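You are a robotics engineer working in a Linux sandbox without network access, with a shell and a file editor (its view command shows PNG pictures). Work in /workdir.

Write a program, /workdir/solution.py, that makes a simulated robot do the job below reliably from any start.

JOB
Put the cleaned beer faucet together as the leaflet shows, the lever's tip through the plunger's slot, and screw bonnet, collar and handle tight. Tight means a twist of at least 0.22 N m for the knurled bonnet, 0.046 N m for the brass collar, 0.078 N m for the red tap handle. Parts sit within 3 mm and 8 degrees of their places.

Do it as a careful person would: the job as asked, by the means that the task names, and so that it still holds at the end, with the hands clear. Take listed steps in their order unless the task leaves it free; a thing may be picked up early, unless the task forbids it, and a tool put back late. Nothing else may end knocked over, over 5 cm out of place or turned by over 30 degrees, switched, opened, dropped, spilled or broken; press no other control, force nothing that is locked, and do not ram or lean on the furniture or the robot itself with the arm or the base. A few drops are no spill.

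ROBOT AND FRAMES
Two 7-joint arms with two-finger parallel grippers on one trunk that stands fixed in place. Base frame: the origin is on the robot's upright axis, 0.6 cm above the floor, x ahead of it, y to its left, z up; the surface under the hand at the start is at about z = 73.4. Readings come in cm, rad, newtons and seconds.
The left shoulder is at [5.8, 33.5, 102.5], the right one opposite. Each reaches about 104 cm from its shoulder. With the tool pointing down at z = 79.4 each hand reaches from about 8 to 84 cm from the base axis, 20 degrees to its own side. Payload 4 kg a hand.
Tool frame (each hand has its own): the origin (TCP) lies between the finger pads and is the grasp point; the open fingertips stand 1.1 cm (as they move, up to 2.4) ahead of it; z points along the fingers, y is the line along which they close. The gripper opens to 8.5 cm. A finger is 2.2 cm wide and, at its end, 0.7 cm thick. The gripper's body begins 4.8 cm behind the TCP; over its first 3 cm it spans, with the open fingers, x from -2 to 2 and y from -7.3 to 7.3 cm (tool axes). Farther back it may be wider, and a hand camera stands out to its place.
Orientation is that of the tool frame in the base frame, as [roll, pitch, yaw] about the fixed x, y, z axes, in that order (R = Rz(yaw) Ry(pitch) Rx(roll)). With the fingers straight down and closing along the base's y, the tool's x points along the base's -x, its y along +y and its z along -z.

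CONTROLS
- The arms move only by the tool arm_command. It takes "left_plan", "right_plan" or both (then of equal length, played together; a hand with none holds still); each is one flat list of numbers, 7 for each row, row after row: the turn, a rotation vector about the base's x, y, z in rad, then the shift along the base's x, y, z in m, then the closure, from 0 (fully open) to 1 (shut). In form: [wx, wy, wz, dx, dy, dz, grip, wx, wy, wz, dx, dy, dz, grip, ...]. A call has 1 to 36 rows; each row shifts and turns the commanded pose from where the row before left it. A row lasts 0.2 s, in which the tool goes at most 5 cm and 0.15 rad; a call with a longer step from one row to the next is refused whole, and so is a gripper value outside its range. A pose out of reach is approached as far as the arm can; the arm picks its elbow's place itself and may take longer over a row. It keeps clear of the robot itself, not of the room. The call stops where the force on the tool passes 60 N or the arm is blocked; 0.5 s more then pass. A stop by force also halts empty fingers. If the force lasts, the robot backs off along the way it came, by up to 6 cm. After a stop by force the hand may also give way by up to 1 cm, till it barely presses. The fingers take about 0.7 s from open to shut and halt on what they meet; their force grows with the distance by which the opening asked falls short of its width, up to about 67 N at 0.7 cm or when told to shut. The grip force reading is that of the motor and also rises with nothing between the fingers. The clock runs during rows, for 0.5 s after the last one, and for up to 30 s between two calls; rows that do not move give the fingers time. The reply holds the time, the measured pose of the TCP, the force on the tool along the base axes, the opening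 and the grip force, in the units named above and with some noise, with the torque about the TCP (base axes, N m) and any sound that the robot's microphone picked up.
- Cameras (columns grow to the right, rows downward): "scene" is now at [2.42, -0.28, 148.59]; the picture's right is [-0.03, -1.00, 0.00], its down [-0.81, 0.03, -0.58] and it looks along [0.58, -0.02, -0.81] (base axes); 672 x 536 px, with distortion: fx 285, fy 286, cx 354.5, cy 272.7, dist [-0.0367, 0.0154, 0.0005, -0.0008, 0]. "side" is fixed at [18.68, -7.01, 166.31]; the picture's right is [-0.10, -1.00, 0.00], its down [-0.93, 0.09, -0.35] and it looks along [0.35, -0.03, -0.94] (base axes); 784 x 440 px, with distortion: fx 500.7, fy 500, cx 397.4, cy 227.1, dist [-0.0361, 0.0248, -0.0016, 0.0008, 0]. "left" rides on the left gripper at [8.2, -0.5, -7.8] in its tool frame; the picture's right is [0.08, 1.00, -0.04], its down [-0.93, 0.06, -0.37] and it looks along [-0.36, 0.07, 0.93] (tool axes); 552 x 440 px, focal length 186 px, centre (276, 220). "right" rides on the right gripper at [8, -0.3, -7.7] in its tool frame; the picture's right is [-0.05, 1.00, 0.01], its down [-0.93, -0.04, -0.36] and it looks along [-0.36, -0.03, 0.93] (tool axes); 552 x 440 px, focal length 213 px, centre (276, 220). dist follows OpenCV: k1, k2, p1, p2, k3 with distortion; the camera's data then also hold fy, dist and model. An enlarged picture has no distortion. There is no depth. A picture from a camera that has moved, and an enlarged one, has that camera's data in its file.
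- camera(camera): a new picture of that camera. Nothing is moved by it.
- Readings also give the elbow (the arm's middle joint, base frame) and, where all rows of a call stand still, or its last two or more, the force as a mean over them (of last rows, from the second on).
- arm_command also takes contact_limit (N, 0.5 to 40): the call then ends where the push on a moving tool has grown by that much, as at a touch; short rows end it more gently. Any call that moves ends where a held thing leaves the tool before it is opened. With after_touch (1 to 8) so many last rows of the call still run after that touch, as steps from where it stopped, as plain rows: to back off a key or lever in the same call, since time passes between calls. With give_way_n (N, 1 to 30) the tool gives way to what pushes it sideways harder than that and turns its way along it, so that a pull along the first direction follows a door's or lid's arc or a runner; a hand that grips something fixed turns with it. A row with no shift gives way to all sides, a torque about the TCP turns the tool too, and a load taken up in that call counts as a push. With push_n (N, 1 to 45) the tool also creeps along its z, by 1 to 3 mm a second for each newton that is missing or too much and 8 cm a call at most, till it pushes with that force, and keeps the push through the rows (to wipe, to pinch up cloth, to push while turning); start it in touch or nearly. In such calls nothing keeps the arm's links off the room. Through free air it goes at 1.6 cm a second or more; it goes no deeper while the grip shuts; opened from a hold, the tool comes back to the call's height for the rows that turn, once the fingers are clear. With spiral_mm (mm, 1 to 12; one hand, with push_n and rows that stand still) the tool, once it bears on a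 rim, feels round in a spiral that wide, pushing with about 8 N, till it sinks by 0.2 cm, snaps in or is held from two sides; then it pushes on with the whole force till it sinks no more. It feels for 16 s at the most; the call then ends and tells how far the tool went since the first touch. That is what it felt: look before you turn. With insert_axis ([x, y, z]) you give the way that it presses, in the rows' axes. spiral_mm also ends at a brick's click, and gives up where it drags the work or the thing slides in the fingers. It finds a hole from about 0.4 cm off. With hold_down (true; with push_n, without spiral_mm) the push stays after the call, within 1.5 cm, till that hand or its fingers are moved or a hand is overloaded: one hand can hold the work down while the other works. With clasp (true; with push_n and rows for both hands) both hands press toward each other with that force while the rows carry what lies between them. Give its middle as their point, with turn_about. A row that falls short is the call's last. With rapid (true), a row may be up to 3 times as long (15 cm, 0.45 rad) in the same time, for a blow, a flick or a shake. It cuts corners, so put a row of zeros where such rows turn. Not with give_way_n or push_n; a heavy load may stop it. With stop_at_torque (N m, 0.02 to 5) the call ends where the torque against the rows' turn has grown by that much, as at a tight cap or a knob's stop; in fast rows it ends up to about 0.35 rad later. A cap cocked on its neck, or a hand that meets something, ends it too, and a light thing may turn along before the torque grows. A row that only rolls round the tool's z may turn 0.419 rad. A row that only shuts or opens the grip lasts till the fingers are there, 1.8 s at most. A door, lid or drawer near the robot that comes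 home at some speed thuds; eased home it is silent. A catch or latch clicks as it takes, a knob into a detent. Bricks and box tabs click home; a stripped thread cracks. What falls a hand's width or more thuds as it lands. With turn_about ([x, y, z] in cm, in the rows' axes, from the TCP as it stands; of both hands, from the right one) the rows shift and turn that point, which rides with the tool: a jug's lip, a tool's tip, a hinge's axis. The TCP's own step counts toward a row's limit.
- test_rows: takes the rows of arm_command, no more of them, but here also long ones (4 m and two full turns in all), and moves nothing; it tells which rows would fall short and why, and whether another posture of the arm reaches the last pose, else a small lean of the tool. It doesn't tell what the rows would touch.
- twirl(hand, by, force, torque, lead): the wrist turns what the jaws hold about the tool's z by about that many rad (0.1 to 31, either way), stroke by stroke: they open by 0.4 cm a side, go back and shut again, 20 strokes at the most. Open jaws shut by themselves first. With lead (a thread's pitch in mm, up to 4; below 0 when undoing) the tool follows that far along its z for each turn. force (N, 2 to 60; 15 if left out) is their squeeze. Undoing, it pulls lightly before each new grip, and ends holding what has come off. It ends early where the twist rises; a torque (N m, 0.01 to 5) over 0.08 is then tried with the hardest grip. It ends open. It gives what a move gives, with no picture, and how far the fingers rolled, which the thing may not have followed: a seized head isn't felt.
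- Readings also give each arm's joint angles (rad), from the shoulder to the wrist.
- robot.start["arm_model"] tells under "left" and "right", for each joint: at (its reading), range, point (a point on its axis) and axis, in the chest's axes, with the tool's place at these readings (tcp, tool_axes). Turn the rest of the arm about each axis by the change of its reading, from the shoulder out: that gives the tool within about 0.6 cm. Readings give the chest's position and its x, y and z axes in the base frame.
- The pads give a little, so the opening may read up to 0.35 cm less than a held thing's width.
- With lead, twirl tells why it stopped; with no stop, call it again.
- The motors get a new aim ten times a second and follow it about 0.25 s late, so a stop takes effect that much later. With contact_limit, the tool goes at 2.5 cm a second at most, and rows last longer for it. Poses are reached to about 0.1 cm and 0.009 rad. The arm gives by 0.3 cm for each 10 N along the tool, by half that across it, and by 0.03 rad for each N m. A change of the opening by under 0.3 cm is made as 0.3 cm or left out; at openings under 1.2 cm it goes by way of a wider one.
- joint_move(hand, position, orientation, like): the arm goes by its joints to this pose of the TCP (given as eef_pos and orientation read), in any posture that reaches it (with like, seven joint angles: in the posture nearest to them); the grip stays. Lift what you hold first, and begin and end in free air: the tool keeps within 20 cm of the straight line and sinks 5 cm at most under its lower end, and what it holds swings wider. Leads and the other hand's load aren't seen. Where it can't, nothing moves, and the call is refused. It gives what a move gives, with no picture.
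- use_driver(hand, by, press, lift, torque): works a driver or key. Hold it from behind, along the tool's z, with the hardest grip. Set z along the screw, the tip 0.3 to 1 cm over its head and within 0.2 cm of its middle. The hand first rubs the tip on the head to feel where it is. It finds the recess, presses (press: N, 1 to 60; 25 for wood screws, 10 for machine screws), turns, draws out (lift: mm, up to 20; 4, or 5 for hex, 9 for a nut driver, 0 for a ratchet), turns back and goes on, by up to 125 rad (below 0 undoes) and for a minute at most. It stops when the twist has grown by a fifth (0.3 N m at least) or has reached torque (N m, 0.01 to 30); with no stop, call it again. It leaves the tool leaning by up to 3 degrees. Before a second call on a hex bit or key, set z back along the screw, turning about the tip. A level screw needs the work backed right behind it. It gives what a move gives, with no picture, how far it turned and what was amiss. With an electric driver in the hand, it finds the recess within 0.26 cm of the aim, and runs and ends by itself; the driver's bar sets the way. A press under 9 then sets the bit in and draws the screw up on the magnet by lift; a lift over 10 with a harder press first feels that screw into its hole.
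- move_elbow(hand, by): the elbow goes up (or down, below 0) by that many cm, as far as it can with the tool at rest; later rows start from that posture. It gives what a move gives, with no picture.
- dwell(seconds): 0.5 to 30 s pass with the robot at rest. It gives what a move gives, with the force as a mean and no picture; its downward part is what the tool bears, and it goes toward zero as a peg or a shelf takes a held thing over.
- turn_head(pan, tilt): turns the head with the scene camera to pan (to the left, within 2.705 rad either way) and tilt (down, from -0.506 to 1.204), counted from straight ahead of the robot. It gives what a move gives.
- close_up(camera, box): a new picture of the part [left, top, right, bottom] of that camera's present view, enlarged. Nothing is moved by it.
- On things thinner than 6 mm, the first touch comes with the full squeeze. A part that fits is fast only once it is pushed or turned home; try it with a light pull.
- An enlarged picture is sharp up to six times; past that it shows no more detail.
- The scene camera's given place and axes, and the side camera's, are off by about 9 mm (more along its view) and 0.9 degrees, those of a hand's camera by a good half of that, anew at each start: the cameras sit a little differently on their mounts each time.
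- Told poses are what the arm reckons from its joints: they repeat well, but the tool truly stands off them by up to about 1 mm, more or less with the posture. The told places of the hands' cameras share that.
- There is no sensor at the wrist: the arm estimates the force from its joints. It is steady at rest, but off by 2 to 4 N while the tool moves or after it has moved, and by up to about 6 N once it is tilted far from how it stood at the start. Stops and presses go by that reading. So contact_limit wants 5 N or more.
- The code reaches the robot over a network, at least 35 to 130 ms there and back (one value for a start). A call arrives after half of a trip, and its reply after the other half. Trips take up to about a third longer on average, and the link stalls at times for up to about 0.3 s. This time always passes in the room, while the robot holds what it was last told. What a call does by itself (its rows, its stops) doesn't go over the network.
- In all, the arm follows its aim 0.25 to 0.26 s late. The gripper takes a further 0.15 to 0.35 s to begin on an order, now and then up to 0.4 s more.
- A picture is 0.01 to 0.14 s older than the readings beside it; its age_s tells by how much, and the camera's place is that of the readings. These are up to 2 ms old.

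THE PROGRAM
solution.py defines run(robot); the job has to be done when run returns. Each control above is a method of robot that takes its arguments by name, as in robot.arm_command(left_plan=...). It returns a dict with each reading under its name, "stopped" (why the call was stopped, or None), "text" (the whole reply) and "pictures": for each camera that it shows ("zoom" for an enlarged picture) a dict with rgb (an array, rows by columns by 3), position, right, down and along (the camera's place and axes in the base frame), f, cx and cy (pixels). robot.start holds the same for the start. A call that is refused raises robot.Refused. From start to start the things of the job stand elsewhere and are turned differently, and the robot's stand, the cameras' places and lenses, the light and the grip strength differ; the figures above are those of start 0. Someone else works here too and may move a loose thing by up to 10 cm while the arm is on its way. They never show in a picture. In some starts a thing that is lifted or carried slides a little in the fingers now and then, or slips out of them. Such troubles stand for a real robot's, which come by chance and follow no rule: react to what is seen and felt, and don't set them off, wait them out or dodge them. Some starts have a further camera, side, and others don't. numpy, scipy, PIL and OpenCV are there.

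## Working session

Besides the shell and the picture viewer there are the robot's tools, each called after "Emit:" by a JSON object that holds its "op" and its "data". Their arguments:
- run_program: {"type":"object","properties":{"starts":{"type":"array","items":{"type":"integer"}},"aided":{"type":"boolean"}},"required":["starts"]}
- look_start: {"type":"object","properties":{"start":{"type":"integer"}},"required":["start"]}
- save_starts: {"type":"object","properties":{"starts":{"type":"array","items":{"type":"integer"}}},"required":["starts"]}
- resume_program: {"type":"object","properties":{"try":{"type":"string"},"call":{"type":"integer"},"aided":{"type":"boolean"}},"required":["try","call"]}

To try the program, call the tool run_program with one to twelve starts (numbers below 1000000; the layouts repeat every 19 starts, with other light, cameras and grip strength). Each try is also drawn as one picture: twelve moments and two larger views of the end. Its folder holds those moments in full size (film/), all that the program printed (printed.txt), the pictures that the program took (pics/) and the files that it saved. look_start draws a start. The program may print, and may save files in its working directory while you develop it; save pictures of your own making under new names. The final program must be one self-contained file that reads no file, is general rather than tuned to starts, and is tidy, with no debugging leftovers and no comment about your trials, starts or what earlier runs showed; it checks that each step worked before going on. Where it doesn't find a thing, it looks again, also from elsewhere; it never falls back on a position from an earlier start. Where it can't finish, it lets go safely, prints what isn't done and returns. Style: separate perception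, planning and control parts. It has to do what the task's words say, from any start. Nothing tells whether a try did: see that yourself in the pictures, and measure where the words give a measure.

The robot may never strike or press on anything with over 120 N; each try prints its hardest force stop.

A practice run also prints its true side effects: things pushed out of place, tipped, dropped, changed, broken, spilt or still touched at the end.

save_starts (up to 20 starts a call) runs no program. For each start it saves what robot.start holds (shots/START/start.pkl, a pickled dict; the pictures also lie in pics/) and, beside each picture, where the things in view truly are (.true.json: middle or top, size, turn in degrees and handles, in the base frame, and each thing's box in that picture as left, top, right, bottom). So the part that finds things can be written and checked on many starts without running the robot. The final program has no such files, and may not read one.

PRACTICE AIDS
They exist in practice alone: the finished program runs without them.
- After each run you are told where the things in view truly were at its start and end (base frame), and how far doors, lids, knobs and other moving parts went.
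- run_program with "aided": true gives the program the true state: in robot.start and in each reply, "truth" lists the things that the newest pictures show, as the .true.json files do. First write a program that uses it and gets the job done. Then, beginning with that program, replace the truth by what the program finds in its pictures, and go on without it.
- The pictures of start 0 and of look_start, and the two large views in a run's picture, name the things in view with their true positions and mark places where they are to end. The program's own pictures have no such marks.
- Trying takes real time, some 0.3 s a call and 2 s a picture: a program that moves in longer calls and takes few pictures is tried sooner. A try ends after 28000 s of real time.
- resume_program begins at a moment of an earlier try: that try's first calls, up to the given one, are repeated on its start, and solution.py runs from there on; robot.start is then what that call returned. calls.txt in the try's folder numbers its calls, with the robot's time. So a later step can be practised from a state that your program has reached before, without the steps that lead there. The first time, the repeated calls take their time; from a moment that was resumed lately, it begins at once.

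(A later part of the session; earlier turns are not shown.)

```bash
cd /workdir && cat src/h_plan.py
```

```text
# ======================================================================================
# Planning
# ======================================================================================

UPPER_ARM, FOREARM, WRIST_TO_TCP, REACH = 42.1, 31.4, 30.95, 72.3
SPARE = 1.0  # how much wider than a part the jaws open
LIFT = 4.2   # how far the hand rises to be clear of a part


def carrier(held, body):
    """The pose of the hand that brings a held body to the given place."""
    axes = body.axes @ held.axes.T
    return pose(body.position - axes @ held.position, axes)


def wrist(arm, hand):
    return hand.position - WRIST_TO_TCP * hand.axis - arm.shoulder


def reaches(arm, hand):
    return length(wrist(arm, hand)) < REACH + 0.3


def within_reach(arm, hand):
    """The pose, leaned outward as far as the arm needs to get there."""
    for _ in range(60):
        if reaches(arm, hand):
            break
        hand = hand.moved(spin=0.015 * unit(np.cross(hand.axis, hand.position - arm.shoulder)))
    return hand


def backed_off(hand, by=LIFT):
    """The pose raised in the plane of the pads, so that they slide past what lies between them."""
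    closing = hand.axes[:, 1]
    return pose(hand.position + by * unit(Z - closing * closing[2]), hand.axes)


def strain(arm, hand):
    """How awkward a pose is for the arm; infinite if its joints can't do it."""
    way, lean = wrist(arm, hand), np.arccos(np.clip(-hand.axis[2], -1, 1))
    span, at_chest = length(way), way[0] < 19 and way[1] * arm.sign < -16
    if not 32 < span < REACH or lean > 1.3 or at_chest:
        return np.inf
    way = way / span
    dip = np.arccos((span ** 2 + FOREARM ** 2 - UPPER_ARM ** 2) / (2 * span * FOREARM))
    forearm = (way * np.cos(dip) - unit(Z - way * way[2]) * np.sin(dip)) @ hand.axes
    bend, roll = np.arccos(forearm[2]), arm.sign * heading(-forearm) % (2 * np.pi)
    elbow_ahead = (span * way - FOREARM * hand.axes @ forearm) @ unit(level(way))
    margin = min(bend - 0.42, 1.98 - bend, roll - 0.35, 5.25 - roll, (elbow_ahead - 3) / 30, (REACH - span) / 6)
    if margin < 0:
        return np.inf
    return (2 * lean + 12 * max(lean - 0.7, 0) ** 2 + 0.04 * (roll - 2) ** 2
            + 0.08 * max(span - 69, 0) + 12 * max(0.1 - margin, 0))


class Surroundings:
    """The things that a hand has to keep clear of."""

    def __init__(self, bench, but=None):
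        self.bench, self.bodies = bench, bench.bodies(but)
        skins = [skin for body in self.bodies for skin in body.skins]
        self.points = np.vstack(skins)
        self.firsts = np.cumsum([0] + [len(skin) for skin in skins[:-1]])

    def crowding(self, hand, opening, finger_room=0.9):
        """How cramped a pose is; infinite if the hand would touch something."""
        solids = gripper(round(opening, 1))
        fingers, bulk = pads(round(opening, 1)) + solids[2:4], solids[4:] + [HAND_CAMERA]
        if min(hand.at(solid.corners)[:, 2].min() for solid in bulk) < self.bench.table + 0.8:
            return np.inf
        points = hand.local(self.points)
        gaps = np.ones(len(points))
        for group, margin in ((fingers, finger_room), (bulk, 3.0)):
            for solid in group:
                near = ((points - solid.middle) ** 2).sum(axis=1) < (solid.radius + margin) ** 2
                gaps[near] = np.minimum(gaps[near], solid.gaps(points[near]) / margin)
        gaps = np.minimum.reduceat(gaps, self.firsts)
        return np.inf if gaps.min() < 0.04 else float(np.sum((1 - gaps) ** 2))

    def blocks(self, hand, width):
        """Whether something is in the way of a hand that comes down to the pose and closes to the width."""
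        way = [backed_off(hand, LIFT / 2), *(backed_off(hand).moved(Z * rise) for rise in range(0, 12, 2))]
        return self.crowding(hand, width) == np.inf or any(self.crowding(hand, width + SPARE) == np.inf for hand in way)

    def blindness(self, hand, point):
        """A cost for a pose from above which the hand's camera can't see the point."""
        eye = hand.at(HAND_CAMERA.corners.max(axis=0) * [0.85, 0, 1]) + 3 * Z
        return 0.7 * any(body.hides(point[None], eye)[0] for body in self.bodies)


@dataclass
class Grasp:
    hand: Body    # the tool's pose
    hold: float   # where along the part the pads close
    width: float  # between the pads, once they have closed
    low: bool     # whether the ground keeps the fingers from going as deep as they should
    cost: float


@lru_cache(maxsize=64)
def fingertips(*openings):
    return np.vstack([pad.corners for opening in openings for pad in pads(round(opening, 1))])


def thickness(held):
    """How far apart the pads are when they hold a body so."""
    x, y, z = held.skin.T
    return min(2 * abs(y[(abs(x) < 1.05) & (z < 2.4)]).max(initial=0), 8.0)


def held_lengthwise(held):
    return abs(held.axis[2]) > 0.88


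def hand_at(part, body, hold, axes, width):
    """The pose in which the pads close on a point of the part's axis."""
    return pose(body.at(Z * hold) + axes[:, 2] * (part.depth * body.scale - fingertip_reach(width)), axes)


def proper_holds(part, body):
    """The holds with which a part is best put on: place along it, the tool's axes, width."""
    if part is PLUNGER:
        spins, pitches = yaws(90), np.arange(-110, -69, 10)
    elif abs(body.axis[2]) > 0.9:
        spins, pitches = yaws(24), np.arange(-24, 25, 4)
    else:
        spins, pitches = [turn(Z * heading(body.axes[2])) @ spin for spin in yaws(2)], np.arange(-55, 56, 5)
    for pitch in turn(np.outer(np.radians(pitches), Y)):
        for spin in spins:
            yield part.hold, body.axes @ spin @ pitch @ DOWN, part.width * body.scale


def makeshift_holds(part, body):
    """Other holds, with which a part can at least be lifted out of an awkward place."""
    solid, bearing = part.solids[0], heading(body.axis)
    if abs(body.axis[2]) > 0.9:
        holds = [(part.hold, yaw) for yaw in np.arange(24) * np.pi / 12]
    else:
        holds = [(hold, bearing + flip) for hold in np.arange(solid.bottom + 0.5, part.height) for flip in (0, np.pi)]
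        holds += [(part.height / 2, bearing + side * np.pi / 2) for side in (-1, 1)]
    for hold, yaw in holds:
        for pitch in np.radians(np.arange(-54, 55, 9)):
            axes = pointing_down(yaw) @ turn(Y * pitch)
            yield hold, axes, thickness(body.seen_from(hand_at(part, body, hold, axes, part.width)))


def grasps(part, body, holds, bench):
    """The holds as grasps, with the fingertips raised off the ground and shifted where that helps."""
    for hold, axes, width in holds(part, body):
        if axes[2, 2] > -0.55 or width + SPARE > 8.5:
            continue
        target, tips = body.at(Z * hold), fingertips(round(width, 1), round(width + SPARE, 1))
        height = target[2] - bench.ground(target)
        for shift in (0, -0.4, 0.4, -0.8, 0.8) if height < 0.8 or holds is makeshift_holds else (0,):
            hand = pose(hand_at(part, body, hold, axes, width).position + shift * unit(level(axes[:, 0])), axes)
            rise = max((bench.ground(hand.at(tips)) + 0.12 - hand.at(tips)[:, 2]).max(), 0)
            hand.position[2] += rise
            cover = -pads(0)[1].gaps(hand.local(target) * [1, 0, 1] + 0.32 * Y)
            if cover > min(0.1, height - 0.17) and (rise < 0.15 or abs(axes[2, 1]) < 0.04):
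                cost = 0.4 * abs(shift) + 0.05 * abs(hold - part.height / 2) - 2 * (cover - 0.33)
                yield Grasp(hand, hold, width, rise > 0, cost)


def following(grasp, planned, body):
    """The grasp's pose, shifted and turned about the vertical to where the part now is."""
    before, after = planned.at(Z * grasp.hold), body.at(Z * grasp.hold)
    yaw = wrapped(heading(body.axis) - heading(planned.axis)) * (abs(body.axis[2]) < 0.7)
    return grasp.hand.swung(Z * yaw, before).moved(after - before)


def release_point(part, held):
    """How far in a part is carried; one with fingertips beyond its foot slides the last bit."""
    return part.seat + max(0.08 - held.local(fingertips(part.width))[:, 2].min(), 0)


def seats(part, held, bench):
    """The places on the faucet that a held part can be put in."""
    if part is PLUNGER:  # only with its nose toward the hand's camera
        spins = [spin @ turn(Z * roll) for spin in yaws(2) for roll in (0, -0.16, 0.16) if held.axis[0] < 0]
    else:
        spins = yaws(24)
    return [bench.goal(part, release_point(part, held), spin) for spin in spins]


def free_spot(bench, part):
    """The point of the table before the faucet that is farthest from all other things."""
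    points = bench.faucet.at(-Z * FAUCET_HEIGHT) - 5 * X + grid(2, (4, 16, 0))
    gaps = [np.linalg.norm(level(points - body.middle), axis=1) - body.extent
            for body in bench.bodies(but=part) if body.solids is not LEAFLET]
    return points[np.min(gaps, axis=0).argmax()]


def standing_room(part, held, bench):
    """Places on the table where a part can stand."""
    foot = free_spot(bench, part)
    return [Body(part.solids, foot, spin, bench.scale) for spin in yaws(24) if not part.keyed]


def room_on_rest(part, held, bench):
    """The ways in which the plunger can lie on its rest, pointing much as it will in the faucet."""
    rest = bench.stands.get(part.stand)
    places = [Body(part.solids, rest.at(way @ NOSE_ON_REST), rest.axes @ way @ part.axes @ spin, bench.scale)
              for way in yaws(2) for spin in yaws(24) if part is PLUNGER and rest]
    return [place for place in places if place.axis @ bench.faucet.axes[:, 0] > 0]


def lying_room(part, held, bench):
    """Places on the table where a part can be laid, so that a hand gets at either end."""
    axes, height = lying(part)
    middle = free_spot(bench, part) + Z * height * bench.scale
    across = [bench.faucet.axes @ spin @ axes for spin in yaws(1 if part is PLUNGER else 2) if part not in WASHERS]
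    places = [Body(part.solids, middle - level(axes[:, 2]) * part.height / 2, axes @ spin, bench.scale)
              for axes in across for spin in yaws(48)]
    return [place for place in places if abs(carrier(held, place).axes[2, 1]) < 0.1]


def upside_down_room(part, held, bench):
    """Places on the table for a bonnet that can't be turned over where it lies."""
    foot = free_spot(bench, part) + Z * part.height * bench.scale
    return [Body(part.solids, foot, spin @ UPSIDE_DOWN, bench.scale) for spin in yaws(24) if part is BONNET]


ON_FAUCET, ON_TABLE = (seats,), (standing_room, room_on_rest, lying_room, upside_down_room)


def skew(part, held, place, bench):
    """How far the plunger's slot, or the lever's blade, is turned from the way it has to go."""
    if part is PLUNGER:
        return abs(wrapped(heading(place.axes[2]), np.pi))
    if part is LEVER and held_lengthwise(held):
        return abs(wrapped(heading(place.seen_from(bench.faucet).axes[:, 0]), np.pi))
    return 0.0


def best_place(arm, part, held, places, surroundings, bound=np.inf):
    """The cost and the place at which a held part is best let go of, if under the bound."""
    options = []
    for place in places:
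        hand, askew = carrier(held, place), 4 * skew(part, held, place, surroundings.bench)
        cost = strain(arm, hand)
        if cost + askew < bound:
            back = place.axis * (part.mouth + part.stand_off - part.seat) * place.scale
            options.append((askew + max(cost, strain(arm, pose(hand.position + back, hand.axes))), place, hand))
    best = bound, None
    for cost, place, hand in sorted(options, key=lambda option: option[0]):
        if cost >= best[0]:
            break
        cost += surroundings.crowding(hand.moved(0.5 * place.axis), thickness(held) + SPARE) / 4
        if cost < best[0]:
            best = cost, place
    return best


def plan_placing(arm, part, held, bench, kinds):
    """The best place for a held part, of the first kind that the arm can get to; or None."""
    surroundings = Surroundings(bench, but=part)
    places = (best_place(arm, part, held, kind(part, held, bench), surroundings)[1] for kind in kinds)
    return next(filter(None, places), None)


def staleness(hand, failed):
    """A cost for a grasp from the same side as failed ones, and more if it is at the same place too."""
    alike = [other for other in failed if hand.axes[:, 0] @ other.axes[:, 0] > 0.8]
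    return 0.4 * len(alike) + sum(length(hand.position - other.position) < 1.2 for other in alike) ** 2


def plan_pick(arms, part, bench, failed):
    """The arm and the grasp that best take a part to the faucet, or else to a handier place."""
    body, surroundings = bench.parts[part], Surroundings(bench, but=part)

    @lru_cache
    def options(holds):
        found = [(grasp.cost + staleness(grasp.hand, failed)
                  + max(strain(arm, grasp.hand), strain(arm, backed_off(grasp.hand))), arm, grasp)
                 for grasp in grasps(part, body, holds, bench) for arm in arms]
        return sorted(found, key=lambda option: option[0])

    @lru_cache(maxsize=None)
    def hindrance(hand, width):
        cost = surroundings.crowding(hand, width + SPARE)
        if cost == np.inf or surroundings.blocks(hand, width):
            return np.inf
        return cost + surroundings.blindness(hand, body.at(Z * part.hold))

    def makes_a_change(place):
        return part.keyed or length(place.middle - body.middle) > 3 or place.axis @ body.axis < 0.95

    best = np.inf, None, None
    for detour, holds, kind in ((0, proper_holds, seats), (5, makeshift_holds, seats),
                                *((8 + 2 * rank, makeshift_holds, kind) for rank, kind in enumerate(ON_TABLE))):
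        for cost, arm, grasp in options(holds) if detour < best[0] else ():
            if cost + detour >= best[0]:
                break
            cost += detour + hindrance(grasp.hand, grasp.width)
            if cost < best[0]:
                held = body.seen_from(grasp.hand)
                places = [place for place in kind(part, held, bench) if kind is seats or makes_a_change(place)]
                more, place = best_place(arm, part, held, places, surroundings, best[0] - cost)
                if place:
                    best = cost + more, arm, grasp
                    names = kind.__name__, holds.__name__  # DEV
    if not best[1]:
        raise Setback(f"there is no way to take the {part.name}")
    note("plan", part.name, names[0], best[0], best[1].side, best[1]._split(best[2].hand, 2.7), names[1], best[2].width)  # DEV
    return best[1:]


def twirling_pose(part, bench, along, spin):
    body = bench.goal(part, along, spin)
    return hand_at(part, body, part.hold, body.axes @ DOWN, part.width * bench.scale)


def plan_twirl(arms, part, bench):
    """The arm, and its turn about the stem, with which a part is best screwed down."""
    def cost(option):
        arm, spin = option
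        hand = twirling_pose(part, bench, part.seat + 1, spin)
        return strain(arm, hand) + 0.005 * length(hand.position - arm.position)

    best = min(((arm, spin) for arm in arms for spin in yaws(24)), key=cost)
    if cost(best) == np.inf:
        raise Setback(f"no hand reaches the {part.name} from above")
    return best


def plan_look(arms, point, bench):
    """The arm and the pose with which a hand hovers over a point; None if there is no room."""
    arm = min(arms, key=lambda arm: length(point - arm.shoulder))
    hand = overhead(arm, pose(point, pointing_down(1.6 * arm.sign)), bench.ceiling())
    return (arm, hand) if Surroundings(bench).crowding(hand, 4.0) < 1 else None


def overhead(arm, hand, ceiling):
    """The pose raised until the hand clears the ceiling."""
    points = np.vstack([solid.corners for solid in (*gripper(round(arm.opening, 1)), HAND_CAMERA)])
    return within_reach(arm, hand.moved(Z * max(ceiling - hand.at(points)[:, 2].min(), 0)))


def low_way(way, height, load, arm, bench):
    """A level way, raised early enough for hand and load to pass all things and to end at the height."""
    surroundings = Surroundings(bench)
    things = KDTree(surroundings.points)
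    rises, rise = [], 0.0
    for hand in way:
        while rise < 30 and (things.query(load.riding(hand).skin + Z * rise)[0].min() < 2
                             or surroundings.crowding(hand.moved(Z * rise), arm.width, 2.0) > 0):
            rise += 0.5
        rises.append(rise)
    rises.append(max(rise, height - way[-1].position[2]))
    return [within_reach(arm, hand.moved(Z * rise)) for hand, *both in zip(way, rises, rises[1:])
            for rise in sorted(set(both))]
```

```bash
cd /workdir && cat dev/e17.py; cat dev/lg.sh; cat dev/sb.sh; cat dev/around.sh; cat dev/hooks.py
```

```text
# Recovery test (practice only): each part is once let go somewhere along its carry.
import random
_run=run; _carry=Assembly.carry; _fit=Assembly.fit; DROPPED=[]; NOW=[None]; SUM=[]
def print(*a):
    _print(*a,file=_LOG,flush=True); s=' '.join(map(str,a))
    if s.startswith('Setback'):
        s=s.split(': ',1)[1]
        for k,v in (('left the tool','LOST'),('force on the tool','CONTACT'),('where it was','moved'),('test release','T')):
            if k in s: s=v
        SUM[-1]+=' /'+s[:34]
    elif 'end of test' not in s: SUM.append(s[:700 if 'Not done' not in s else 40])
def carry(self, hand):
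    part,arm=NOW[0],self.arm
    if DROPPED.count(part)<WHICH.get(part,0) and TAG[0].startswith('insert') and length(level(arm.position-hand.position))+abs(arm.position[2]-hand.position[2])>6:
        DROPPED.append(part); rng=random.Random(int(self.bench.table*1000)+len(DROPPED)+SEED); tag('drop '+part.name)
        way=low_way(arm.way_to(pose(level(hand.position) + Z * arm.position[2], hand.axes)),hand.position[2], self.held, arm, self.bench)
        way=arm.way_to(*way,step=1.6); k=rng.randrange(1,min(len(way),rng.choice((7,10,99)))); g=1-arm.opening/8.5
        if k>25: arm.go(*way[1:k-20],step=1.7); way=way[k-21:]; k=21
        rows=[np.r_[turn_vector(b.axes@a.axes.T),(b.position-a.position)/100] for a,b in zip(way,way[1:])]
        plan=[float(v) for i,row in enumerate((rows+[np.zeros(6)]*5)[:k+4]) for v in (*row, g if i<k else max(g-0.22,0))]
        arm._call(arm.robot.arm_command,**{arm.side+'_plan':plan}); arm.aim=arm.pose; arm.play(rest=5)
        raise Setback('test release')
    _carry(self,hand)
def fit_(self,part):
    if PARTS.index(part)>max(map(PARTS.index,WHICH)): raise Setback('end of test')
    NOW[0]=part; SUM.append(part.name.split()[0 if part in WASHERS else -1]+':')
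    try: _fit(self,part)
    except Setback:
        SUM[-1]+=' FAILED'
        if part not in (PLUNGER,*WASHERS): raise
        self.free_hand(part)
Assembly.carry=carry; Assembly.fit=fit_; WHICH={PLUNGER:2,LEVER:1,BONNET:1,HANDLE:1}; SEED=30; Assembly.TRIES=9
def run(robot):
    try: truth_in(robot.start); _run(robot)
    except Exception: print(traceback.format_exc()[-700:])
    finally: dump(); _print('\n'.join(SUM))
#!/bin/bash
# lg.sh RUN from to [keep-part-regex] [width]
f=/workdir/runs/$1/log.txt
if [[ $2 =~ ^[0-9]+$ ]]; then sed -n "$2,$3p" $f; else sed -n "/$2/,/$3/p" $f; fi | grep -v "  view \| n2 d\[[-0. 1-9]*\] *p" | awk -v k="${4:-.}" '!/FIT/ || $0~k' | sed -E 's/; the commanded pose.*//; s/J\[[^]]*\]//; s/ +/ /g; s/\[ /[/g; s/ \]/]/g; s/\{.contact_limit.: ([0-9]+)\}/cl\1/; s/\] s[0-9.]+ sup/] sup/; s/valve //; s/ball lever/lever/; s/(ball|friction) washer//; s/knurled //; s/brass //; s/red tap //; s/the force on the tool changed.*/CONTACT/; s/ x \[[^]]*\]//; s/(\.[0-9][0-9])[0-9]+/\1/g; s/(sup[0-9.]+ [0-9.]+ [0-9.]+) \[[^]]*\]/\1/' | cut -c1-${5:-170}
#!/bin/bash
# sb.sh RUN : setbacks with line numbers
grep -n "^Setback" /workdir/runs/$1/log.txt | sed -E 's/Setback with the [a-z]* //; s/stopped in row [0-9]+ \([a-z ]*\): //' | cut -c1-46 | tr '\n' ';'; echo
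#!/bin/bash
# around.sh RUN k before after regex [width]: log round the k-th setback
n=$(grep -n "^Setback" /workdir/runs/$1/log.txt | sed -n "$2p" | cut -d: -f1); echo "== $1 line $n"
/workdir/dev/lg.sh $1 $((n-$3)) $((n+$4)) "$5" 260 | sed -E 's/lean\[[-0. ]*\] //; s/ g0\.[0-9]//; s/^ \[[0-9.]+\]//; s/.insert_axis.: \[[^]]*\]//' | uniq | cut -c1-${6:-150}

import pickle, time, traceback
np.set_printoptions(precision=3, suppress=True, linewidth=260)
_LOG=open('log.txt','w'); _print=print
def print(*a): _print(*a,file=_LOG,flush=True); _print(*a)
def note(*a): _print('   ',*a,file=_LOG,flush=True)
KEPT=[]; TAG=['']; TRUTH={}; NCALL=[0]
SKIP=('t:','left_','right_','chest','head pan','left joints','right joints')
def truth_in(r):
    for t in r.get('truth',[]) or []: TRUTH[t['name']]=t
def trace(arm, r, a):
    truth_in(r)
    extra=' | '.join(l for l in r['text'].split('\n') if not l.startswith(SKIP))
    opts={k:(np.round(v,3).tolist() if not isinstance(v,(str,bool)) else v) for k,v in a.items() if not k.endswith('_plan') and k!='hand'}
    plan=a.get(arm.side+'_plan'); d=''
    if plan: P=np.reshape(plan,(-1,7)); d='n%d d%s'%(len(P),np.round(P[:,3:6].sum(0)*100,2))
    s=arm._split(arm.pose,np.pi-arm.joints[6])
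    _print(f"  [{r['t']:.1f}] {arm.side[0]} {d} {opts or ''} p{np.round(arm.position,2)} lean{np.round(s[:2],3)} yaw{s[3]:.3f} f{np.round(arm.force,1)} w{arm.width} g{r[arm.side+'_gripper_force']} {'J'+str(np.round(arm.joints,1)) if not plan or len(P)>9 else ''} {extra}",file=_LOG,flush=True)
def keep(arm, view, picture):
    d={k:v for k,v in picture.items() if k!='rgb'}
    KEPT.append(dict(pic=d,tag=TAG[0],side=arm.side if arm else 'scene',p=arm.position if arm else None,R=arm.axes if arm else None,w=arm.width if arm else None,hand=(view.hand.position,view.hand.axes) if arm else None,e=view.mount.error.copy(),truth=dict(TRUTH),state=snapshot()))
    view.number=len(KEPT)-1; note('view',view.number,arm.side if arm else 'head')
JOB=[None]
def pack(b): return (b.position.tolist(),b.axes.tolist(),float(b.scale))
def snapshot():
    j=JOB[0]
    if not j or not j.bench: return None
    b=j.bench
    return dict(faucet=pack(b.faucet),table=float(b.table),stands={k:pack(v) for k,v in b.stands.items()},loose={k.name:pack(v) for k,v in b.parts.items()},fitted=[k.name for k in b.fitted],mounts=[a.mount.error.tolist() for a in j.arms]+[j.head.mount.error.tolist()],held=pack(j.held) if getattr(j,'held',None) else None)
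def dump(): pickle.dump(KEPT,open('kept.pkl','wb')); note('cpu',time.process_time())
def tag(t): TAG[0]=t; _print('##',t,'cpu %.0f'%time.process_time(),file=_LOG,flush=True)
def show(name,b):
    t=TRUTH.get(name); P={p.name:p for p in PARTS}.get(name)
    err=' ERR%s'%np.round(b.at(Z*P.height/2)-t['centre'],2) if t and P else ''
    note('FIT',name,b.position,'x',np.round(b.axes[:,0],2),'z',b.axis,'s%.3f sup%.2f'%(b.scale,b.support),*[np.round(x,2) for x in getattr(b,'detail',())],err); return b
def true(name):
    t=TRUTH.get(name); note('TRUE',name,t and (t['centre'],t['yaw'],t['tilt'],t['foot_top_z'])); return t

_look=Arm.look
def look(self,point,span):
    cu=self.robot.close_up
    class R:
        def close_up(_,**k): r=cu(**k); truth_in(r); return r
    robot,self.robot=self.robot,R()
    try: return _look(self,point,span)
    finally: self.robot=robot
Arm.look=look
```

```bash
cd /workdir && for s in 130 141 143 144 146; do echo == $s; grep -nE "plan |Setback|DROP|FAILED|roll" runs/036_start$s/log.txt | grep -iE "plunger|Setback|DROP|FAILED|roll" | cut -c1-190 | head -24; done
```

```text
== 130
63:    plan valve plunger seats 0.4786076729830616 right [ 0.     0.     0.    -1.699] proper_holds 1.8605633367548111
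73:    roll -2.0 0.9434973118299573
82:Setback with the valve plunger: test release.
123:    plan valve plunger seats 1.7675859697693612 right [ 0.095 -0.023  0.    -1.809] proper_holds 1.8605633367548111
132:    roll 29.999999999999996 0.9059527145395707
133:    plan valve plunger seats 2.366879332791039 right [ 0.257 -0.097  0.    -1.801] proper_holds 1.8605633367548111
142:    roll 0.0 0.9003430564353224
154:Setback with the valve plunger: test release.
207:    plan valve plunger seats 3.0532398008132695 right [-0.019 -0.074  0.    -0.247] proper_holds 1.8605633367548111
216:    roll -8.0 0.9679304839992372
240:    roll 54.0 0.1391318366993085
244:Setback with the valve plunger: it can't be put on as it is held.
252:    plan valve plunger seats 3.694073982122533 right [-0.004 -0.035  0.    -1.684] proper_holds 1.8605633367548111
262:    roll -62.0 0.8014288511724138
263:    plan valve plunger seats 4.561625056606294 right [ 0.021  0.208  0.    -1.669] proper_holds 1.8605633367548111
273:    roll 2.0 0.7928910532223641
287:    roll -12.000000000000002 0.22593219506029516
291:Setback with the valve plunger: it can't be put on as it is held.
299:    plan valve plunger room_on_rest 11.37898336445107 right [ 0.031  0.313  0.    -3.241] makeshift_holds 6.23486650082731
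309:    roll 6.000000000000001 0.6754725594988584
319:Setback with the valve plunger: it can't be put on as it is held.
327:    plan valve plunger seats 9.293982218820947 right [ 0.782 -0.077  0.    -1.669] makeshift_holds 1.856181131974751
339:    roll -4.0 0.852210350415973
354:    roll -16.0 0.37014208266863635
== 141
63:    plan valve plunger seats 1.2001022798083258 right [-0.026 -0.137  0.    -1.757] proper_holds 1.9776253784588254
73:    roll 0.0 0.9171608007332545
86:Setback with the valve plunger: test release.
127:    plan valve plunger seats 1.4071092414927215 right [-0.084 -0.05   0.    -4.173] proper_holds 1.9776253784588254
136:    roll 40.0 0.5116147966968552
137:    plan valve plunger room_on_rest 14.379142637341223 right [ 0.     0.     0.    -4.177] makeshift_holds 1.977641444371533
146:    roll 0.0 0.597070597304664
154:Setback with the valve plunger: it can't be put on as it is held.
163:    plan valve plunger seats 6.728996964217781 left [-0.407 -0.372  0.     4.516] proper_holds 1.9776253784588254
175:    roll 38.0 0.9680328671614583
176:    plan valve plunger lying_room 16.261700104469856 left [-0.08  -0.781  0.    -0.102] makeshift_holds 6.6271488746226614
187:    roll 4.0 0.8715381277846641
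197:Setback with the valve plunger: it can't be put on as it is held.
205:    plan valve plunger seats 9.899078645487869 left [-0.624 -0.07   0.     4.824] makeshift_holds 1.9767230489342211
215:    roll 4.0 0.9065918720679043
227:Setback with the valve plunger: test release.
268:    plan valve plunger seats 1.7438511855299283 right [ 0.098  0.001  0.    -1.557] proper_holds 1.9776253784588254
277:    roll -76.0 0.8681833364990562
278:    plan valve plunger seats 7.141413120959177 right [ 0.098  0.003  0.    -1.542] proper_holds 1.9776253784588254
287:    roll 0.0 0.877826364380688
304:    roll -90.0 nan
308:Setback with the valve plunger: it can't be put on as it is held.
317:    plan valve plunger seats 4.381170811958313 right [ 0.325 -0.333  0.    -1.608] proper_holds 1.9776253784588254
327:    roll -90.0 0.8509609768898561
== 143
63:    plan valve plunger seats 0.6180460620528998 right [ 0.     0.     0.    -1.805] proper_holds 1.7629172338557737
73:    roll -4.0 0.8861960865141056
85:Setback with the valve plunger: test release.
141:    plan valve plunger seats 1.5879542108145765 right [ 0.098 -0.008  0.    -1.655] proper_holds 1.7629172338557737
150:    roll -4.0 0.92769381743403
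163:Setback with the valve plunger: test release.
219:    plan valve plunger seats 2.167764447120148 right [ 0.098 -0.002  0.    -1.587] proper_holds 1.7629172338557737
228:    roll -16.0 0.9206233538455918
229:    plan valve plunger seats 2.772019799148917 right [-0.077  0.001  0.    -1.585] proper_holds 1.7629172338557737
238:    roll -2.0 0.9370668454941244
255:    roll 12.000000000000002 0.2579777602729395
267:    roll 28.0 0.25170058082870583
279:    roll -86.0 0.8889844286642358
283:Setback with the valve plunger: it keeps sliding in the fingers.
291:    plan valve plunger seats 5.9750318710763946 right [ 0.016  0.068  0.    -1.805] proper_holds 1.7629172338557737
301:    roll 46.0 0.9458494346577431
302:    plan valve plunger seats 3.6008647162663525 right [ 0.008  0.034  0.    -1.806] proper_holds 1.7629172338557737
312:    roll 0.0 0.9441223871710079
326:    roll -36.0 0.17616145038096387
338:    roll 72.0 0.16803787416003835
350:    roll -86.0 0.8905231954183516
354:Setback with the valve plunger: it keeps sliding in the fingers.
362:    plan valve plunger seats 13.12366367335025 right [ 0.763 -0.187  0.    -1.811] makeshift_holds 1.7641225983394333
372:    roll 48.00000000000001 0.9423773869937035
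== 144
63:    plan valve plunger seats 0.31604340681212556 right [ 0.     0.     0.    -1.909] proper_holds 2.030656364500376
73:    roll -6.000000000000001 0.8816767413008586
83:Setback with the valve plunger: test release.
127:    plan valve plunger seats 1.6707331076647631 right [ 0.097  0.01   0.    -1.465] proper_holds 2.030656364500376
136:    roll 62.0 0.9464390692018733
137:    plan valve plunger room_on_rest 13.942148076402805 right [ 0.036 -0.312  0.    -3.026] makeshift_holds 6.869064539249903
146:    roll 4.0 0.8171390643269275
155:Setback with the valve plunger: it can't be put on as it is held.
163:    plan valve plunger seats 2.637359656334307 right [-0.017 -0.05   0.    -1.893] proper_holds 2.030656364500376
173:    roll 0.0 0.9652431546171771
183:Setback with the valve plunger: test release.
218:    plan valve plunger seats 2.3348481284381744 right [ 0.214 -0.067  0.    -1.89 ] proper_holds 2.030656364500376
227:    roll 24.000000000000004 0.8304429665896217
228:    plan valve plunger seats 2.853620817825636 right [ 0.709 -0.239  0.    -1.901] proper_holds 2.030656364500376
237:    roll 0.0 0.8397980683767268
247:Setback with the valve plunger: stopped in row 15 (right hand): the held thing left the tool; the commanded pose is now the measured one.
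291:    plan valve plunger seats 1.6112228064029526 right [ 0.091  0.036  0.    -1.199] proper_holds 2.030656364500376
300:    roll 16.0 0.9075153309725914
301:    plan valve plunger seats 1.9231757095388429 right [ 0.091  0.035  0.    -1.2  ] proper_holds 2.030656364500376
310:    roll 0.0 0.8902869380639175
329:    roll 59.99999999999999 0.6946723193339278
333:Setback with the valve plunger: it can't be put on as it is held.
341:    plan valve plunger seats 9.137928905985522 right [ 0.307 -0.186  0.    -1.866] proper_holds 2.030656364500376
351:    roll -54.0 0.9473937043015679
== 146
63:    plan valve plunger seats 0.4959082153477954 right [ 0.     0.     0.    -0.938] proper_holds 1.9538085350048164
73:    roll -2.0 0.9634236252519529
85:Setback with the valve plunger: test release.
126:    plan valve plunger seats 0.44752825748938696 right [-0.077  0.002  0.    -1.598] proper_holds 1.9538085350048164
135:    roll 78.0 0.8628007313730589
136:    plan valve plunger room_on_rest 15.041217677208113 right [ 0.     0.     0.    -3.169] makeshift_holds 6.607323269020224
145:    roll 0.0 0.9020226606705096
152:Setback with the valve plunger: it can't be put on as it is held.
160:    plan valve plunger seats 7.1710419376456915 right [ 0.443 -0.012  0.    -0.901] proper_holds 1.9538085350048164
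170:    roll 0.0 0.7990384124079992
181:Setback with the valve plunger: test release.
222:    plan valve plunger seats 1.1096104998268275 right [-0.076  0.006  0.    -1.648] proper_holds 1.9538085350048164
231:    roll 78.0 0.8644617646449705
232:    plan valve plunger room_on_rest 15.572060606445529 right [ 0.     0.     0.    -3.218] makeshift_holds 6.60732326902022
241:    roll 2.0 0.8518833724424572
251:Setback with the valve plunger: it can't be put on as it is held.
259:    plan valve plunger seats 10.900415492106625 right [ 0.443  0.014  0.    -0.841] proper_holds 1.9538085350048164
269:    roll 22.0 0.8579183369451173
270:    plan valve plunger seats 10.144256988997137 right [-0.51   0.055  0.    -0.811] proper_holds 1.9538085350048164
280:    roll -24.000000000000004 0.8149709728229158
281:    plan valve plunger seats 10.486644835713365 right [ 0.421  0.044  0.    -0.837] proper_holds 1.9538085350048164
291:    roll 6.000000000000001 0.8745584363035633
307:    roll -70.0 0.7842871962531982
319:    roll -62.0 0.780762729761754
```

```bash
cd /workdir && cat src/g_bench.py
```

```text
# ======================================================================================
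# Perception: the things on the table
# ======================================================================================

def best_of(bodies):
    return max(filter(None, bodies), key=lambda body: body.support, default=None)


def spot(solids, views, height, scale=1.0, growth=0.0, cell=0.55, turns=yaws(40), reach=(24, 32, 0)):
    """The best placing of a thing that stands at a known height anywhere in the views."""
    found = []
    for view in views:
        middle = view.on_level(view.size / 2, height)
        guesses = [Body(solids, middle, axes, scale) for axes in turns]
        found += search(guesses, [view], cell, reach, Z * np.pi / 20, growth)
    return best_of(found)


def spot_faucet(views, table):
    return best_of(spot(FAUCET, views, table + FAUCET_HEIGHT, scale, 0.04) for scale in (0.95, 1.06))


def size_up(rough, view):
    """The faucet with the size that it seems to have in a close picture from the head."""
    guesses = [Body(FAUCET, rough.position, rough.axes, scale) for scale in np.arange(0.86, 1.17, 0.02)]
    found = search(guesses, [view], 0.2, (1.6, 1.6, 0), 0.06 * Z, 0.015, count=2)[0]
    return fit(found, [view], (0.3, 0.3, 0), 0.02 * Z, 0.02)


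def measure_faucet(rough, views):
    """Place and size of the faucet, from hand pictures taken some way apart."""
    guesses = [rough.moved(growth=more) for more in (-0.05, -0.025, 0, 0.025, 0.05)]
    found = search(guesses, views, 0.25, (4.5, 4.5, 3), 0.05 * Z, 0.012, count=2)[0]
    return fit(found, views, 0.3, 0.02 * Z, 0.02)


def change_map(before, after):
    """How much two pictures of the same view differ at each pixel, against their noise."""
    difference = after.tone - before.tone * np.median(after.tone / before.tone, axis=(0, 1))
    difference = cv2.GaussianBlur(difference, (0, 0), 1.5) - cv2.GaussianBlur(difference, (0, 0), 12)
    energy = cv2.GaussianBlur((difference ** 2).sum(axis=2), (0, 0), 5)
    return energy / np.median(energy)


def changes(earlier, later, height):
    """The places at which two sets of the same views differ, the plainest first."""
    found, places = [], []
    for before, after in zip(earlier, later):
        change = change_map(before, after)
        peaks = (change == ndimage.maximum_filter(change, 21)) & (change > 6)
        found += zip(change[peaks], after.on_level(np.argwhere(peaks)[:, ::-1], height))
    for _, place in sorted(found, key=lambda peak: -peak[0]):
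        if all(length(place - other) > 4 for other in places):
            places.append(place)
    return places


def has_changed(body, earlier, later, screens):
    """Whether the views have changed where the body is; None if they don't show that place."""
    samples = []
    for before, after in zip(earlier, later):
        pixels = after.visible(body, screens)
        if len(pixels) > 4:
            samples += list(after.sample(change_map(before, after), pixels[None])[0])
    return bool(np.median(samples) > 50) if samples else None


def is_over(stand, points):
    """Which of the points lie over a stand's plate."""
    return (abs(stand.local(points)) < stand.solids[0].corners.max(axis=0))[..., :2].all(axis=-1)


def lying(part):
    """The axes of a part that lies on its side, and the height of its foot."""
    profile = part.solids[0].profile
    sides = ConvexHull(np.vstack([profile, profile * [-1, 1]])).equations
    out, up, offset = max(sides[sides[:, 0] > 0.9], key=lambda side: side[1] * part.height / 2 + side[2])
    return turn(Y * np.arctan2(out, -up)), -offset


def postures(part):
    """The ways in which a part can rest on flat ground: for each, its turns and the foot's height."""
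    axes, height = lying(part)
    if part is not PLUNGER:
        yield [np.eye(3)], 0
    if part not in WASHERS:
        yield [spin @ axes for spin in yaws(24)], height
    if part is BONNET:
        yield [UPSIDE_DOWN], part.height


def steep_postures(part):
    """The ways in which a long part can lean with one end on the ground."""
    for tilt in (-0.55, 0.55) if part.long else ():
        body = Body(part.solids, np.zeros(3), turn(Y * tilt) @ ALONG_X)
        yield [spin @ body.axes for spin in yaws(24)], -body.skin[:, 2].min()


class Bench:
    """What is known of the things on the table."""

    FOUND, PLAIN, SURE, CERTAIN = 0.37, 0.48, 0.55, 0.68  # shares of an outline that have to lie on edges
    ODD, USUAL = 0.88, 1.2  # how much that share counts for a part that leans, and for one in its holder
    BLUR = 0.15             # how far off a depth that is judged from one picture may be

    def __init__(self, faucet):
        self.faucet, self.scale = faucet, faucet.scale
        self.table = faucet.at(-Z * FAUCET_HEIGHT)[2]
        self.stands = {}     # the board, the plunger's rest and the leaflet
        self.parts = {}      # where each part was last, unless it is in a hand
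        self.fitted = set()  # the parts that were seen in their seats

    def goal(self, part, along, spin=np.eye(3)):
        """A part on its way into the faucet."""
        axes = self.faucet.axes @ part.axes @ spin
        return Body(part.solids, self.faucet.position + axes[:, 2] * along * self.scale, axes, self.scale)

    def along(self, part, body):
        return self.goal(part, 0).local(body.position)[2]

    def engages(self, part, body):
        """Whether the part, placed so, is in the faucet or on its stem."""
        foot = self.goal(part, 0).local(body.position)
        return length(foot[:2]) < 0.7 and part.seat - 1.2 < foot[2] < part.mouth - 0.1

    def bodies(self, but=None):
        return [self.faucet, *(body for key, body in {**self.stands, **self.parts}.items() if key != but)]

    def ceiling(self):
        """A height that clears the faucet and all its parts."""
        return max(body.skin[:, 2].max() for body in self.bodies(but="leaflet")) + 1.5

    def ground(self, points):
        """The height of the table, or of the plate that lies on it, at each of the points."""
        heights = np.full(np.shape(points)[:-1], self.table)
        for stand in filter(None, (self.faucet, self.stands.get("rest"), self.stands.get("board"))):
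            heights = np.where(is_over(stand, points), stand.at(stand.solids[0].corners)[:, 2].max(), heights)
        return heights

    # ---- stands

    def find_stands(self, views, wide_view):
        board = spot(LOADED_BOARD, views, self.table, self.scale, cell=0.7)
        rest = spot(LOADED_REST, views, self.table, self.scale, cell=0.4)
        if rest.support < self.SURE:
            rest = best_of([rest, spot(REST, views, self.table, self.scale, cell=0.4)])
        facing = [axes for axes in yaws(40) if axes[0, 1] > 0.7]
        leaflet = spot(LEAFLET, [wide_view], self.table, 1.0, 0.04, 1.6, facing, (36, 48, 0))
        for name, solids, body in (("board", BOARD, board), ("rest", REST, rest), ("leaflet", LEAFLET, leaflet)):
            show(name, body)  # DEV
            if body.support > self.FOUND:
                self.stands[name] = Body(solids, body.position, body.axes, body.scale)

    def follow_stand(self, name, view):
        """Fit a stand anew, with what lies on it; tells whether it is still about where it was."""
        last = self.stands[name]
        stand = search([last], [view], 0.25, (1.5, 1.5, 0), 0.05 * Z, count=1, screens=self.bodies(but=name))[0]
        show(name, stand)  # DEV
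        if stand.support > self.FOUND:
            self.stands[name] = stand
            for part, body in self.parts.items():
                if is_over(last, body.middle):
                    self.parts[part] = body.seen_from(last).riding(stand)
        return stand.support > self.FOUND

    def follow_faucet(self, views):
        """Fit the faucet anew, so that the errors of this arm's posture drop out."""
        faucet = fit(self.faucet, views, 0.2, 0.01 * Z, screens=self.bodies()[1:], spreads=WIDE)
        show("faucet", faucet)  # DEV
        if faucet.support > self.FOUND:
            for part in self.fitted:
                self.parts[part] = self.parts[part].seen_from(self.faucet).riding(faucet)
            self.faucet = faucet

    # ---- loose parts

    def _likeliest(self, part, candidates, view):
        """The candidate that best has both the part's outline and its colour, if any does."""
        others = self.bodies(but=part)
        for body in candidates:
            colours = view.colours(body, others)
            likeness = np.mean(part.looks(*colours.T)) if len(colours) else 0
            body.detail = body.support, likeness, np.median(colours, axis=0) if len(colours) else 0  # DEV
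            body.support *= min(1, likeness / 0.4)
        for body in sorted(candidates, key=lambda body: -body.support)[:2]: show(part.name, body)  # DEV
        return best_of(body for body in candidates if body.support > self.FOUND)

    def _around(self, part, guess, view, reach):
        upright = abs(guess.axis[2]) > 0.9
        return search([guess], [view], 0.16, (reach, reach, 0), Z * (0 if upright else 0.25), count=3,
                      screens=self.bodies(but=part))

    def _resting(self, part, turns, height, view, near, reach):
        """The best placings on the ground of a part in one posture."""
        foot = level(near) + Z * (self.ground(near) + height * self.scale)
        guesses = [Body(part.solids, foot - level(axes @ part.solids[0].middle) * self.scale, axes, self.scale)
                   for axes in turns]
        return search(guesses, [view], 0.2, (reach, reach, 0), Z * (len(turns) > 1) * np.pi / 12,
                      count=6, screens=self.bodies(but=part), ground=self.ground)

    def _grounded(self, body, view):
        """The body moved along the line of sight until it just touches the ground."""
        sight = unit(body.middle - view.eye)
        skins = body.skin + np.arange(-2, 2, 0.04)[:, None, None] * sight
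        clear = (skins[..., 2] > self.ground(skins) - 0.02).all(axis=1)
        return body.moved(skins[clear.argmin() - 1, 0] - body.skin[0])

    def _propped(self, part, seen, view):
        """Placings of a part that is seen about there, if it leans on something."""
        guesses = [self._grounded(seen.swung(seen.axes @ lean, seen.middle), view)
                   for lean in grid(0.13, (0.52, 0.52, 0))]
        found, screens = [], self.bodies(but=part)
        for guess in best_distinct(slide(guesses, [view], 0.12, (0.8, 0.8, 0), None), 3):
            guess = fit(guess, [view], (0.2, 0.2, 0), 0.08, screens=screens)
            found.append(fit(self._grounded(guess, view), [view], (0.2, 0.2, 0), 0.03, screens=screens))
        return found

    def _has_room(self, part, body):
        return all(other.contains(body.skin + 0.1 * Z).mean() < 0.03 for other in self.bodies(but=part))

    def track(self, part, view, reach):
        """The part, if it is within `reach` of where it was and rests in much the same way."""
        found, others = self._around(part, self.parts[part], view, reach), self.bodies(but=part)
        leaning = [fit(found[0], [view], 0.3, 0.1 * (X + Y), screens=others, spreads=WIDE)]
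        if not self.engages(part, self.parts[part]):
            if found[0].support < self.SURE:
                leaning += [body for body in self._propped(part, found[0], view) if self._has_room(part, body)]
            weigh_anew(found + leaning, view, others)
        for body in leaning:
            body.support *= self.ODD
        return self._likeliest(part, found + leaning, view)

    def find(self, part, view, near, reach):
        """The part, if it rests in any way within `reach` of the given point."""
        at_home, loose, steep = [], [], []
        stand, others = self.stands.get(part.stand), self.bodies(but=part)
        for holder in part.holders if stand else ():
            for spin in yaws(2 if part is PLUNGER else 1):
                guess = Body(part.solids, stand.at(spin @ holder), stand.axes @ spin @ part.axes, self.scale)
                if view.shows(view.project(guess.middle)):
                    at_home += self._around(part, guess, view, 0.4)
        for posture in postures(part):
            loose += self._resting(part, *posture, view, near, reach)
        if best_of(at_home + loose).support < self.SURE:
            steep = [self._resting(part, *posture, view, near, reach)[0] for posture in steep_postures(part)]
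        propped = [best_of(self._propped(part, body, view)) for body in best_distinct(loose, 4) + steep]
        found = [body for body in loose + propped if self._has_room(part, body)]
        taken = [body.middle for other, body in self.parts.items() if other is not part]
        found = [body for body in found + at_home if all(length(body.middle - middle) > 1 for middle in taken)]
        weigh_anew(found, view, others)
        for body in at_home + propped:
            body.support *= self.USUAL if body in at_home else self.ODD
        return self._likeliest(part, found, view)

    def find_parts(self, stand, view, reach):
        """Find the parts that belong on a stand: the tall ones and the plain ones first."""
        for least in (self.CERTAIN, self.FOUND):
            for part in (HANDLE, BONNET, LEVER, BLUE_WASHER, BLACK_WASHER, COLLAR, PLUNGER):
                if part.stand == stand and part not in self.parts:
                    found = self.find(part, view, self.stands[stand].position, reach)
                    if found and found.support > least:
                        self.parts[part] = found

    def follow_parts(self, wanted, view):
        """Check on a part and its neighbours, any of which may have been moved."""
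        near = self.parts[wanted].middle
        stands_stay = all([self.follow_stand(name, view) for name, stand in self.stands.items()
                           if stand.solids is not LEAFLET and length(level(stand.position - near)) < stand.extent])
        for part, last in self.parts.items():
            if part not in self.fitted and length(level(last.middle - near)) < 7:
                found = self.track(part, view, 1.2)
                if stands_stay and (not found or found.support < self.SURE):
                    found = best_of([found, self.find(part, view, last.middle, 11)])
                if not found and part is wanted:
                    raise Setback(f"the {part.name} isn't where it was")
                self.parts[part] = found or last

    def pinpoint(self, part, view):
        """Place the part from a close picture."""
        found = self.track(part, view, 0.8)
        if not found:
            raise Setback(f"the {part.name} isn't where it was")
        if part is PLUNGER and not self.engages(part, found):
            found = slot_turned(found, view, 0.25)
        self.parts[part] = found

    # ---- parts on the faucet

    def stem_top(self, views):
        """The top of the lever, which may lean in the neck."""
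        upright = Body(STEM, self.faucet.at(Z * BALL_MIDDLE), self.faucet.axes, self.scale)
        screens = self.bodies(but=LEVER)
        leaning = [upright.moved(spin=spin) for spin in grid(0.04, (0.2, 0.2, 0))]
        likeliest = max(leaning, key=lambda stem: sum(match(stem, np.zeros((1, 3)), view, 0.1) for view in views))
        stem, other = (fit(guess, views, 0.015, 0.03, screens=screens) for guess in (upright, likeliest))
        show("stem", stem); show("stem", other)  # DEV
        return (other if other.support > stem.support + 0.1 else stem).at(Z * (STEM_TOP - BALL_MIDDLE))

    def _leaning_levers(self, spin, view):
        """Placings of a lever that stands askew in the neck."""
        guesses = [self.goal(LEVER, LEVER.seat + 0.7, spin).swung(lean, self.faucet.at(Z * NECK_TOP))
                   for lean in grid(0.07, (0.35, 0.35, 0))]
        return [fit(guess, [view], (0.08, 0.08, 0.2), 0.05 * (X + Y), screens=self.bodies(but=LEVER))
                for guess in best_distinct(slide(guesses, [view], 0.1, (0.1, 0.1, 0.7), None), 3)]

    def review(self, part, view, felt_home):
        """Look for the part on the faucet; gives how far along its way in it sits, or None.

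        A part that no hand has felt to go home has to be seen more plainly, and if it is keyed,
        it doesn't count as fitted.
        """
        self.follow_faucet([view])
        last, screens = self.parts[part], self.bodies(but=part)
        spin = turn(Z * heading(last.seen_from(self.goal(part, 0)).axes[:, 0]))
        alongs = np.arange((part.tight or part.seat) - 0.2, part.mouth, 0.05)
        origin = self.goal(part, part.seat, spin)
        scores = match(origin, np.outer(alongs - part.seat, origin.axis) * self.scale, view, 0.08)
        peaks = np.argsort(np.where(scores == ndimage.maximum_filter(scores, 7), -scores, 1))[:3]
        guesses = [self.goal(part, along, spin) for along in (*alongs[peaks], part.seat, part.tight or part.seat)]
        if part in WASHERS:  # they have play round the stem
            guesses += slide([origin], [view], 0.05, (0.25, 0.25, 0), None)
        found = [fit(guess, [view], 0.04, 0.02, screens=screens) for guess in guesses]
        if part is LEVER and not felt_home:
            found += self._leaning_levers(spin, view)
            weigh_anew(found, view, screens)
        body = self._likeliest(part, found, view)
        self.fitted.discard(part)
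        if not body or (body.support < self.PLAIN and not felt_home):
            return None
        self.parts[part], along = body, self.along(part, body)
        note("along", part.name, along)  # DEV
        if along < part.seat + part.leeway + self.BLUR and (felt_home or not part.keyed):
            self.fitted.add(part)
        return along


def in_hand(part, held, view):
    """How the part lies in the fingers now; it may have slid or swung between the pads."""
    def merit(body):
        """The support, less what it takes to believe in such a slide: down is likelier than across."""
        shift = (body.at(grip) - pivot) @ axes.T
        return body.support - 0.2 * length(shift[:2]) - 0.06 * abs(shift[2]) - 0.15 * angle_of(body, held) ** 0.5

    axes, view, grip = view.hand.axes, view.from_tool(), Z * part.hold
    pivot, taper = held.at(grip), 0.06 * (part is HANDLE)
    swung = [held.swung(np.cross(Y, held.axis) * askew, pivot).swung(Y * angle, pivot)
             for angle in np.linspace(-1.4, 1.4, 29) for askew in np.unique(np.linspace(-taper, taper, 7))]
    cocked = [held.swung(spin, pivot) for spin in grid(0.1, (0.2, 0.2, 0) if part in WASHERS else (0, 0, 0))]
    guesses = [held, *slide([held], [view], 0.04, (0.25, 0, 0.25), None),
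               *best_distinct(slide(cocked, [view], 0.05, (0.25, 0, 1.5), None, peaks=2), 2),
               *search(swung, [view], 0.1, (1.2, 0, 1.8), 0.1 * Y, count=2)]
    found = [fit(body, [view], (0.06, 0.04, 0.06), (0.01, 0.02, 0.01), spreads=WIDE) for body in guesses]
    show("held was", held); show("held same", found[0]); show("held other", max(found, key=merit))  # DEV
    return max(found, key=merit)


def slot_turned(plunger, view, least):
    """The plunger, rolled to where its slot breaks the shank's even sheen, if that is over `least`."""
    def tones(start, end):
        points = [[(SHANK_RADIUS * np.cos(angle), SHANK_RADIUS * np.sin(angle), z) for angle in angles]
                  for z in np.linspace(start, end, 12)]
        return view.sample(view.tone, view.project(plunger.at(points)))

    angles = heading(plunger.local(view.eye)) + np.linspace(-1.25, 1.25, 72)
    within = tones(SLOT_START + 0.1, SLOT_END - 0.1)
    beside = tones(SLOT_START - 0.4, SLOT_START - 0.1), tones(SLOT_END + 0.1, SLOT_END + 0.4)
    oddness = np.minimum(*(np.linalg.norm(within - side.mean(axis=0), axis=2) for side in beside))
    oddness = np.log(oddness.mean(axis=0) + 4 * view.grain)
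    rolls = np.radians(np.arange(-90, 90, 2))
    gaps = abs(SHANK_RADIUS * np.sin(angles - rolls[:, None])) < SLOT_WIDTH / 2
    likeness = np.corrcoef(oddness, gaps)[0, 1:]
    roll = rolls[likeness.argmax()]
    note("roll", np.degrees(roll), likeness.max())  # DEV
    return plunger.moved(spin=plunger.axis * roll) if abs(roll) > least else plunger
```

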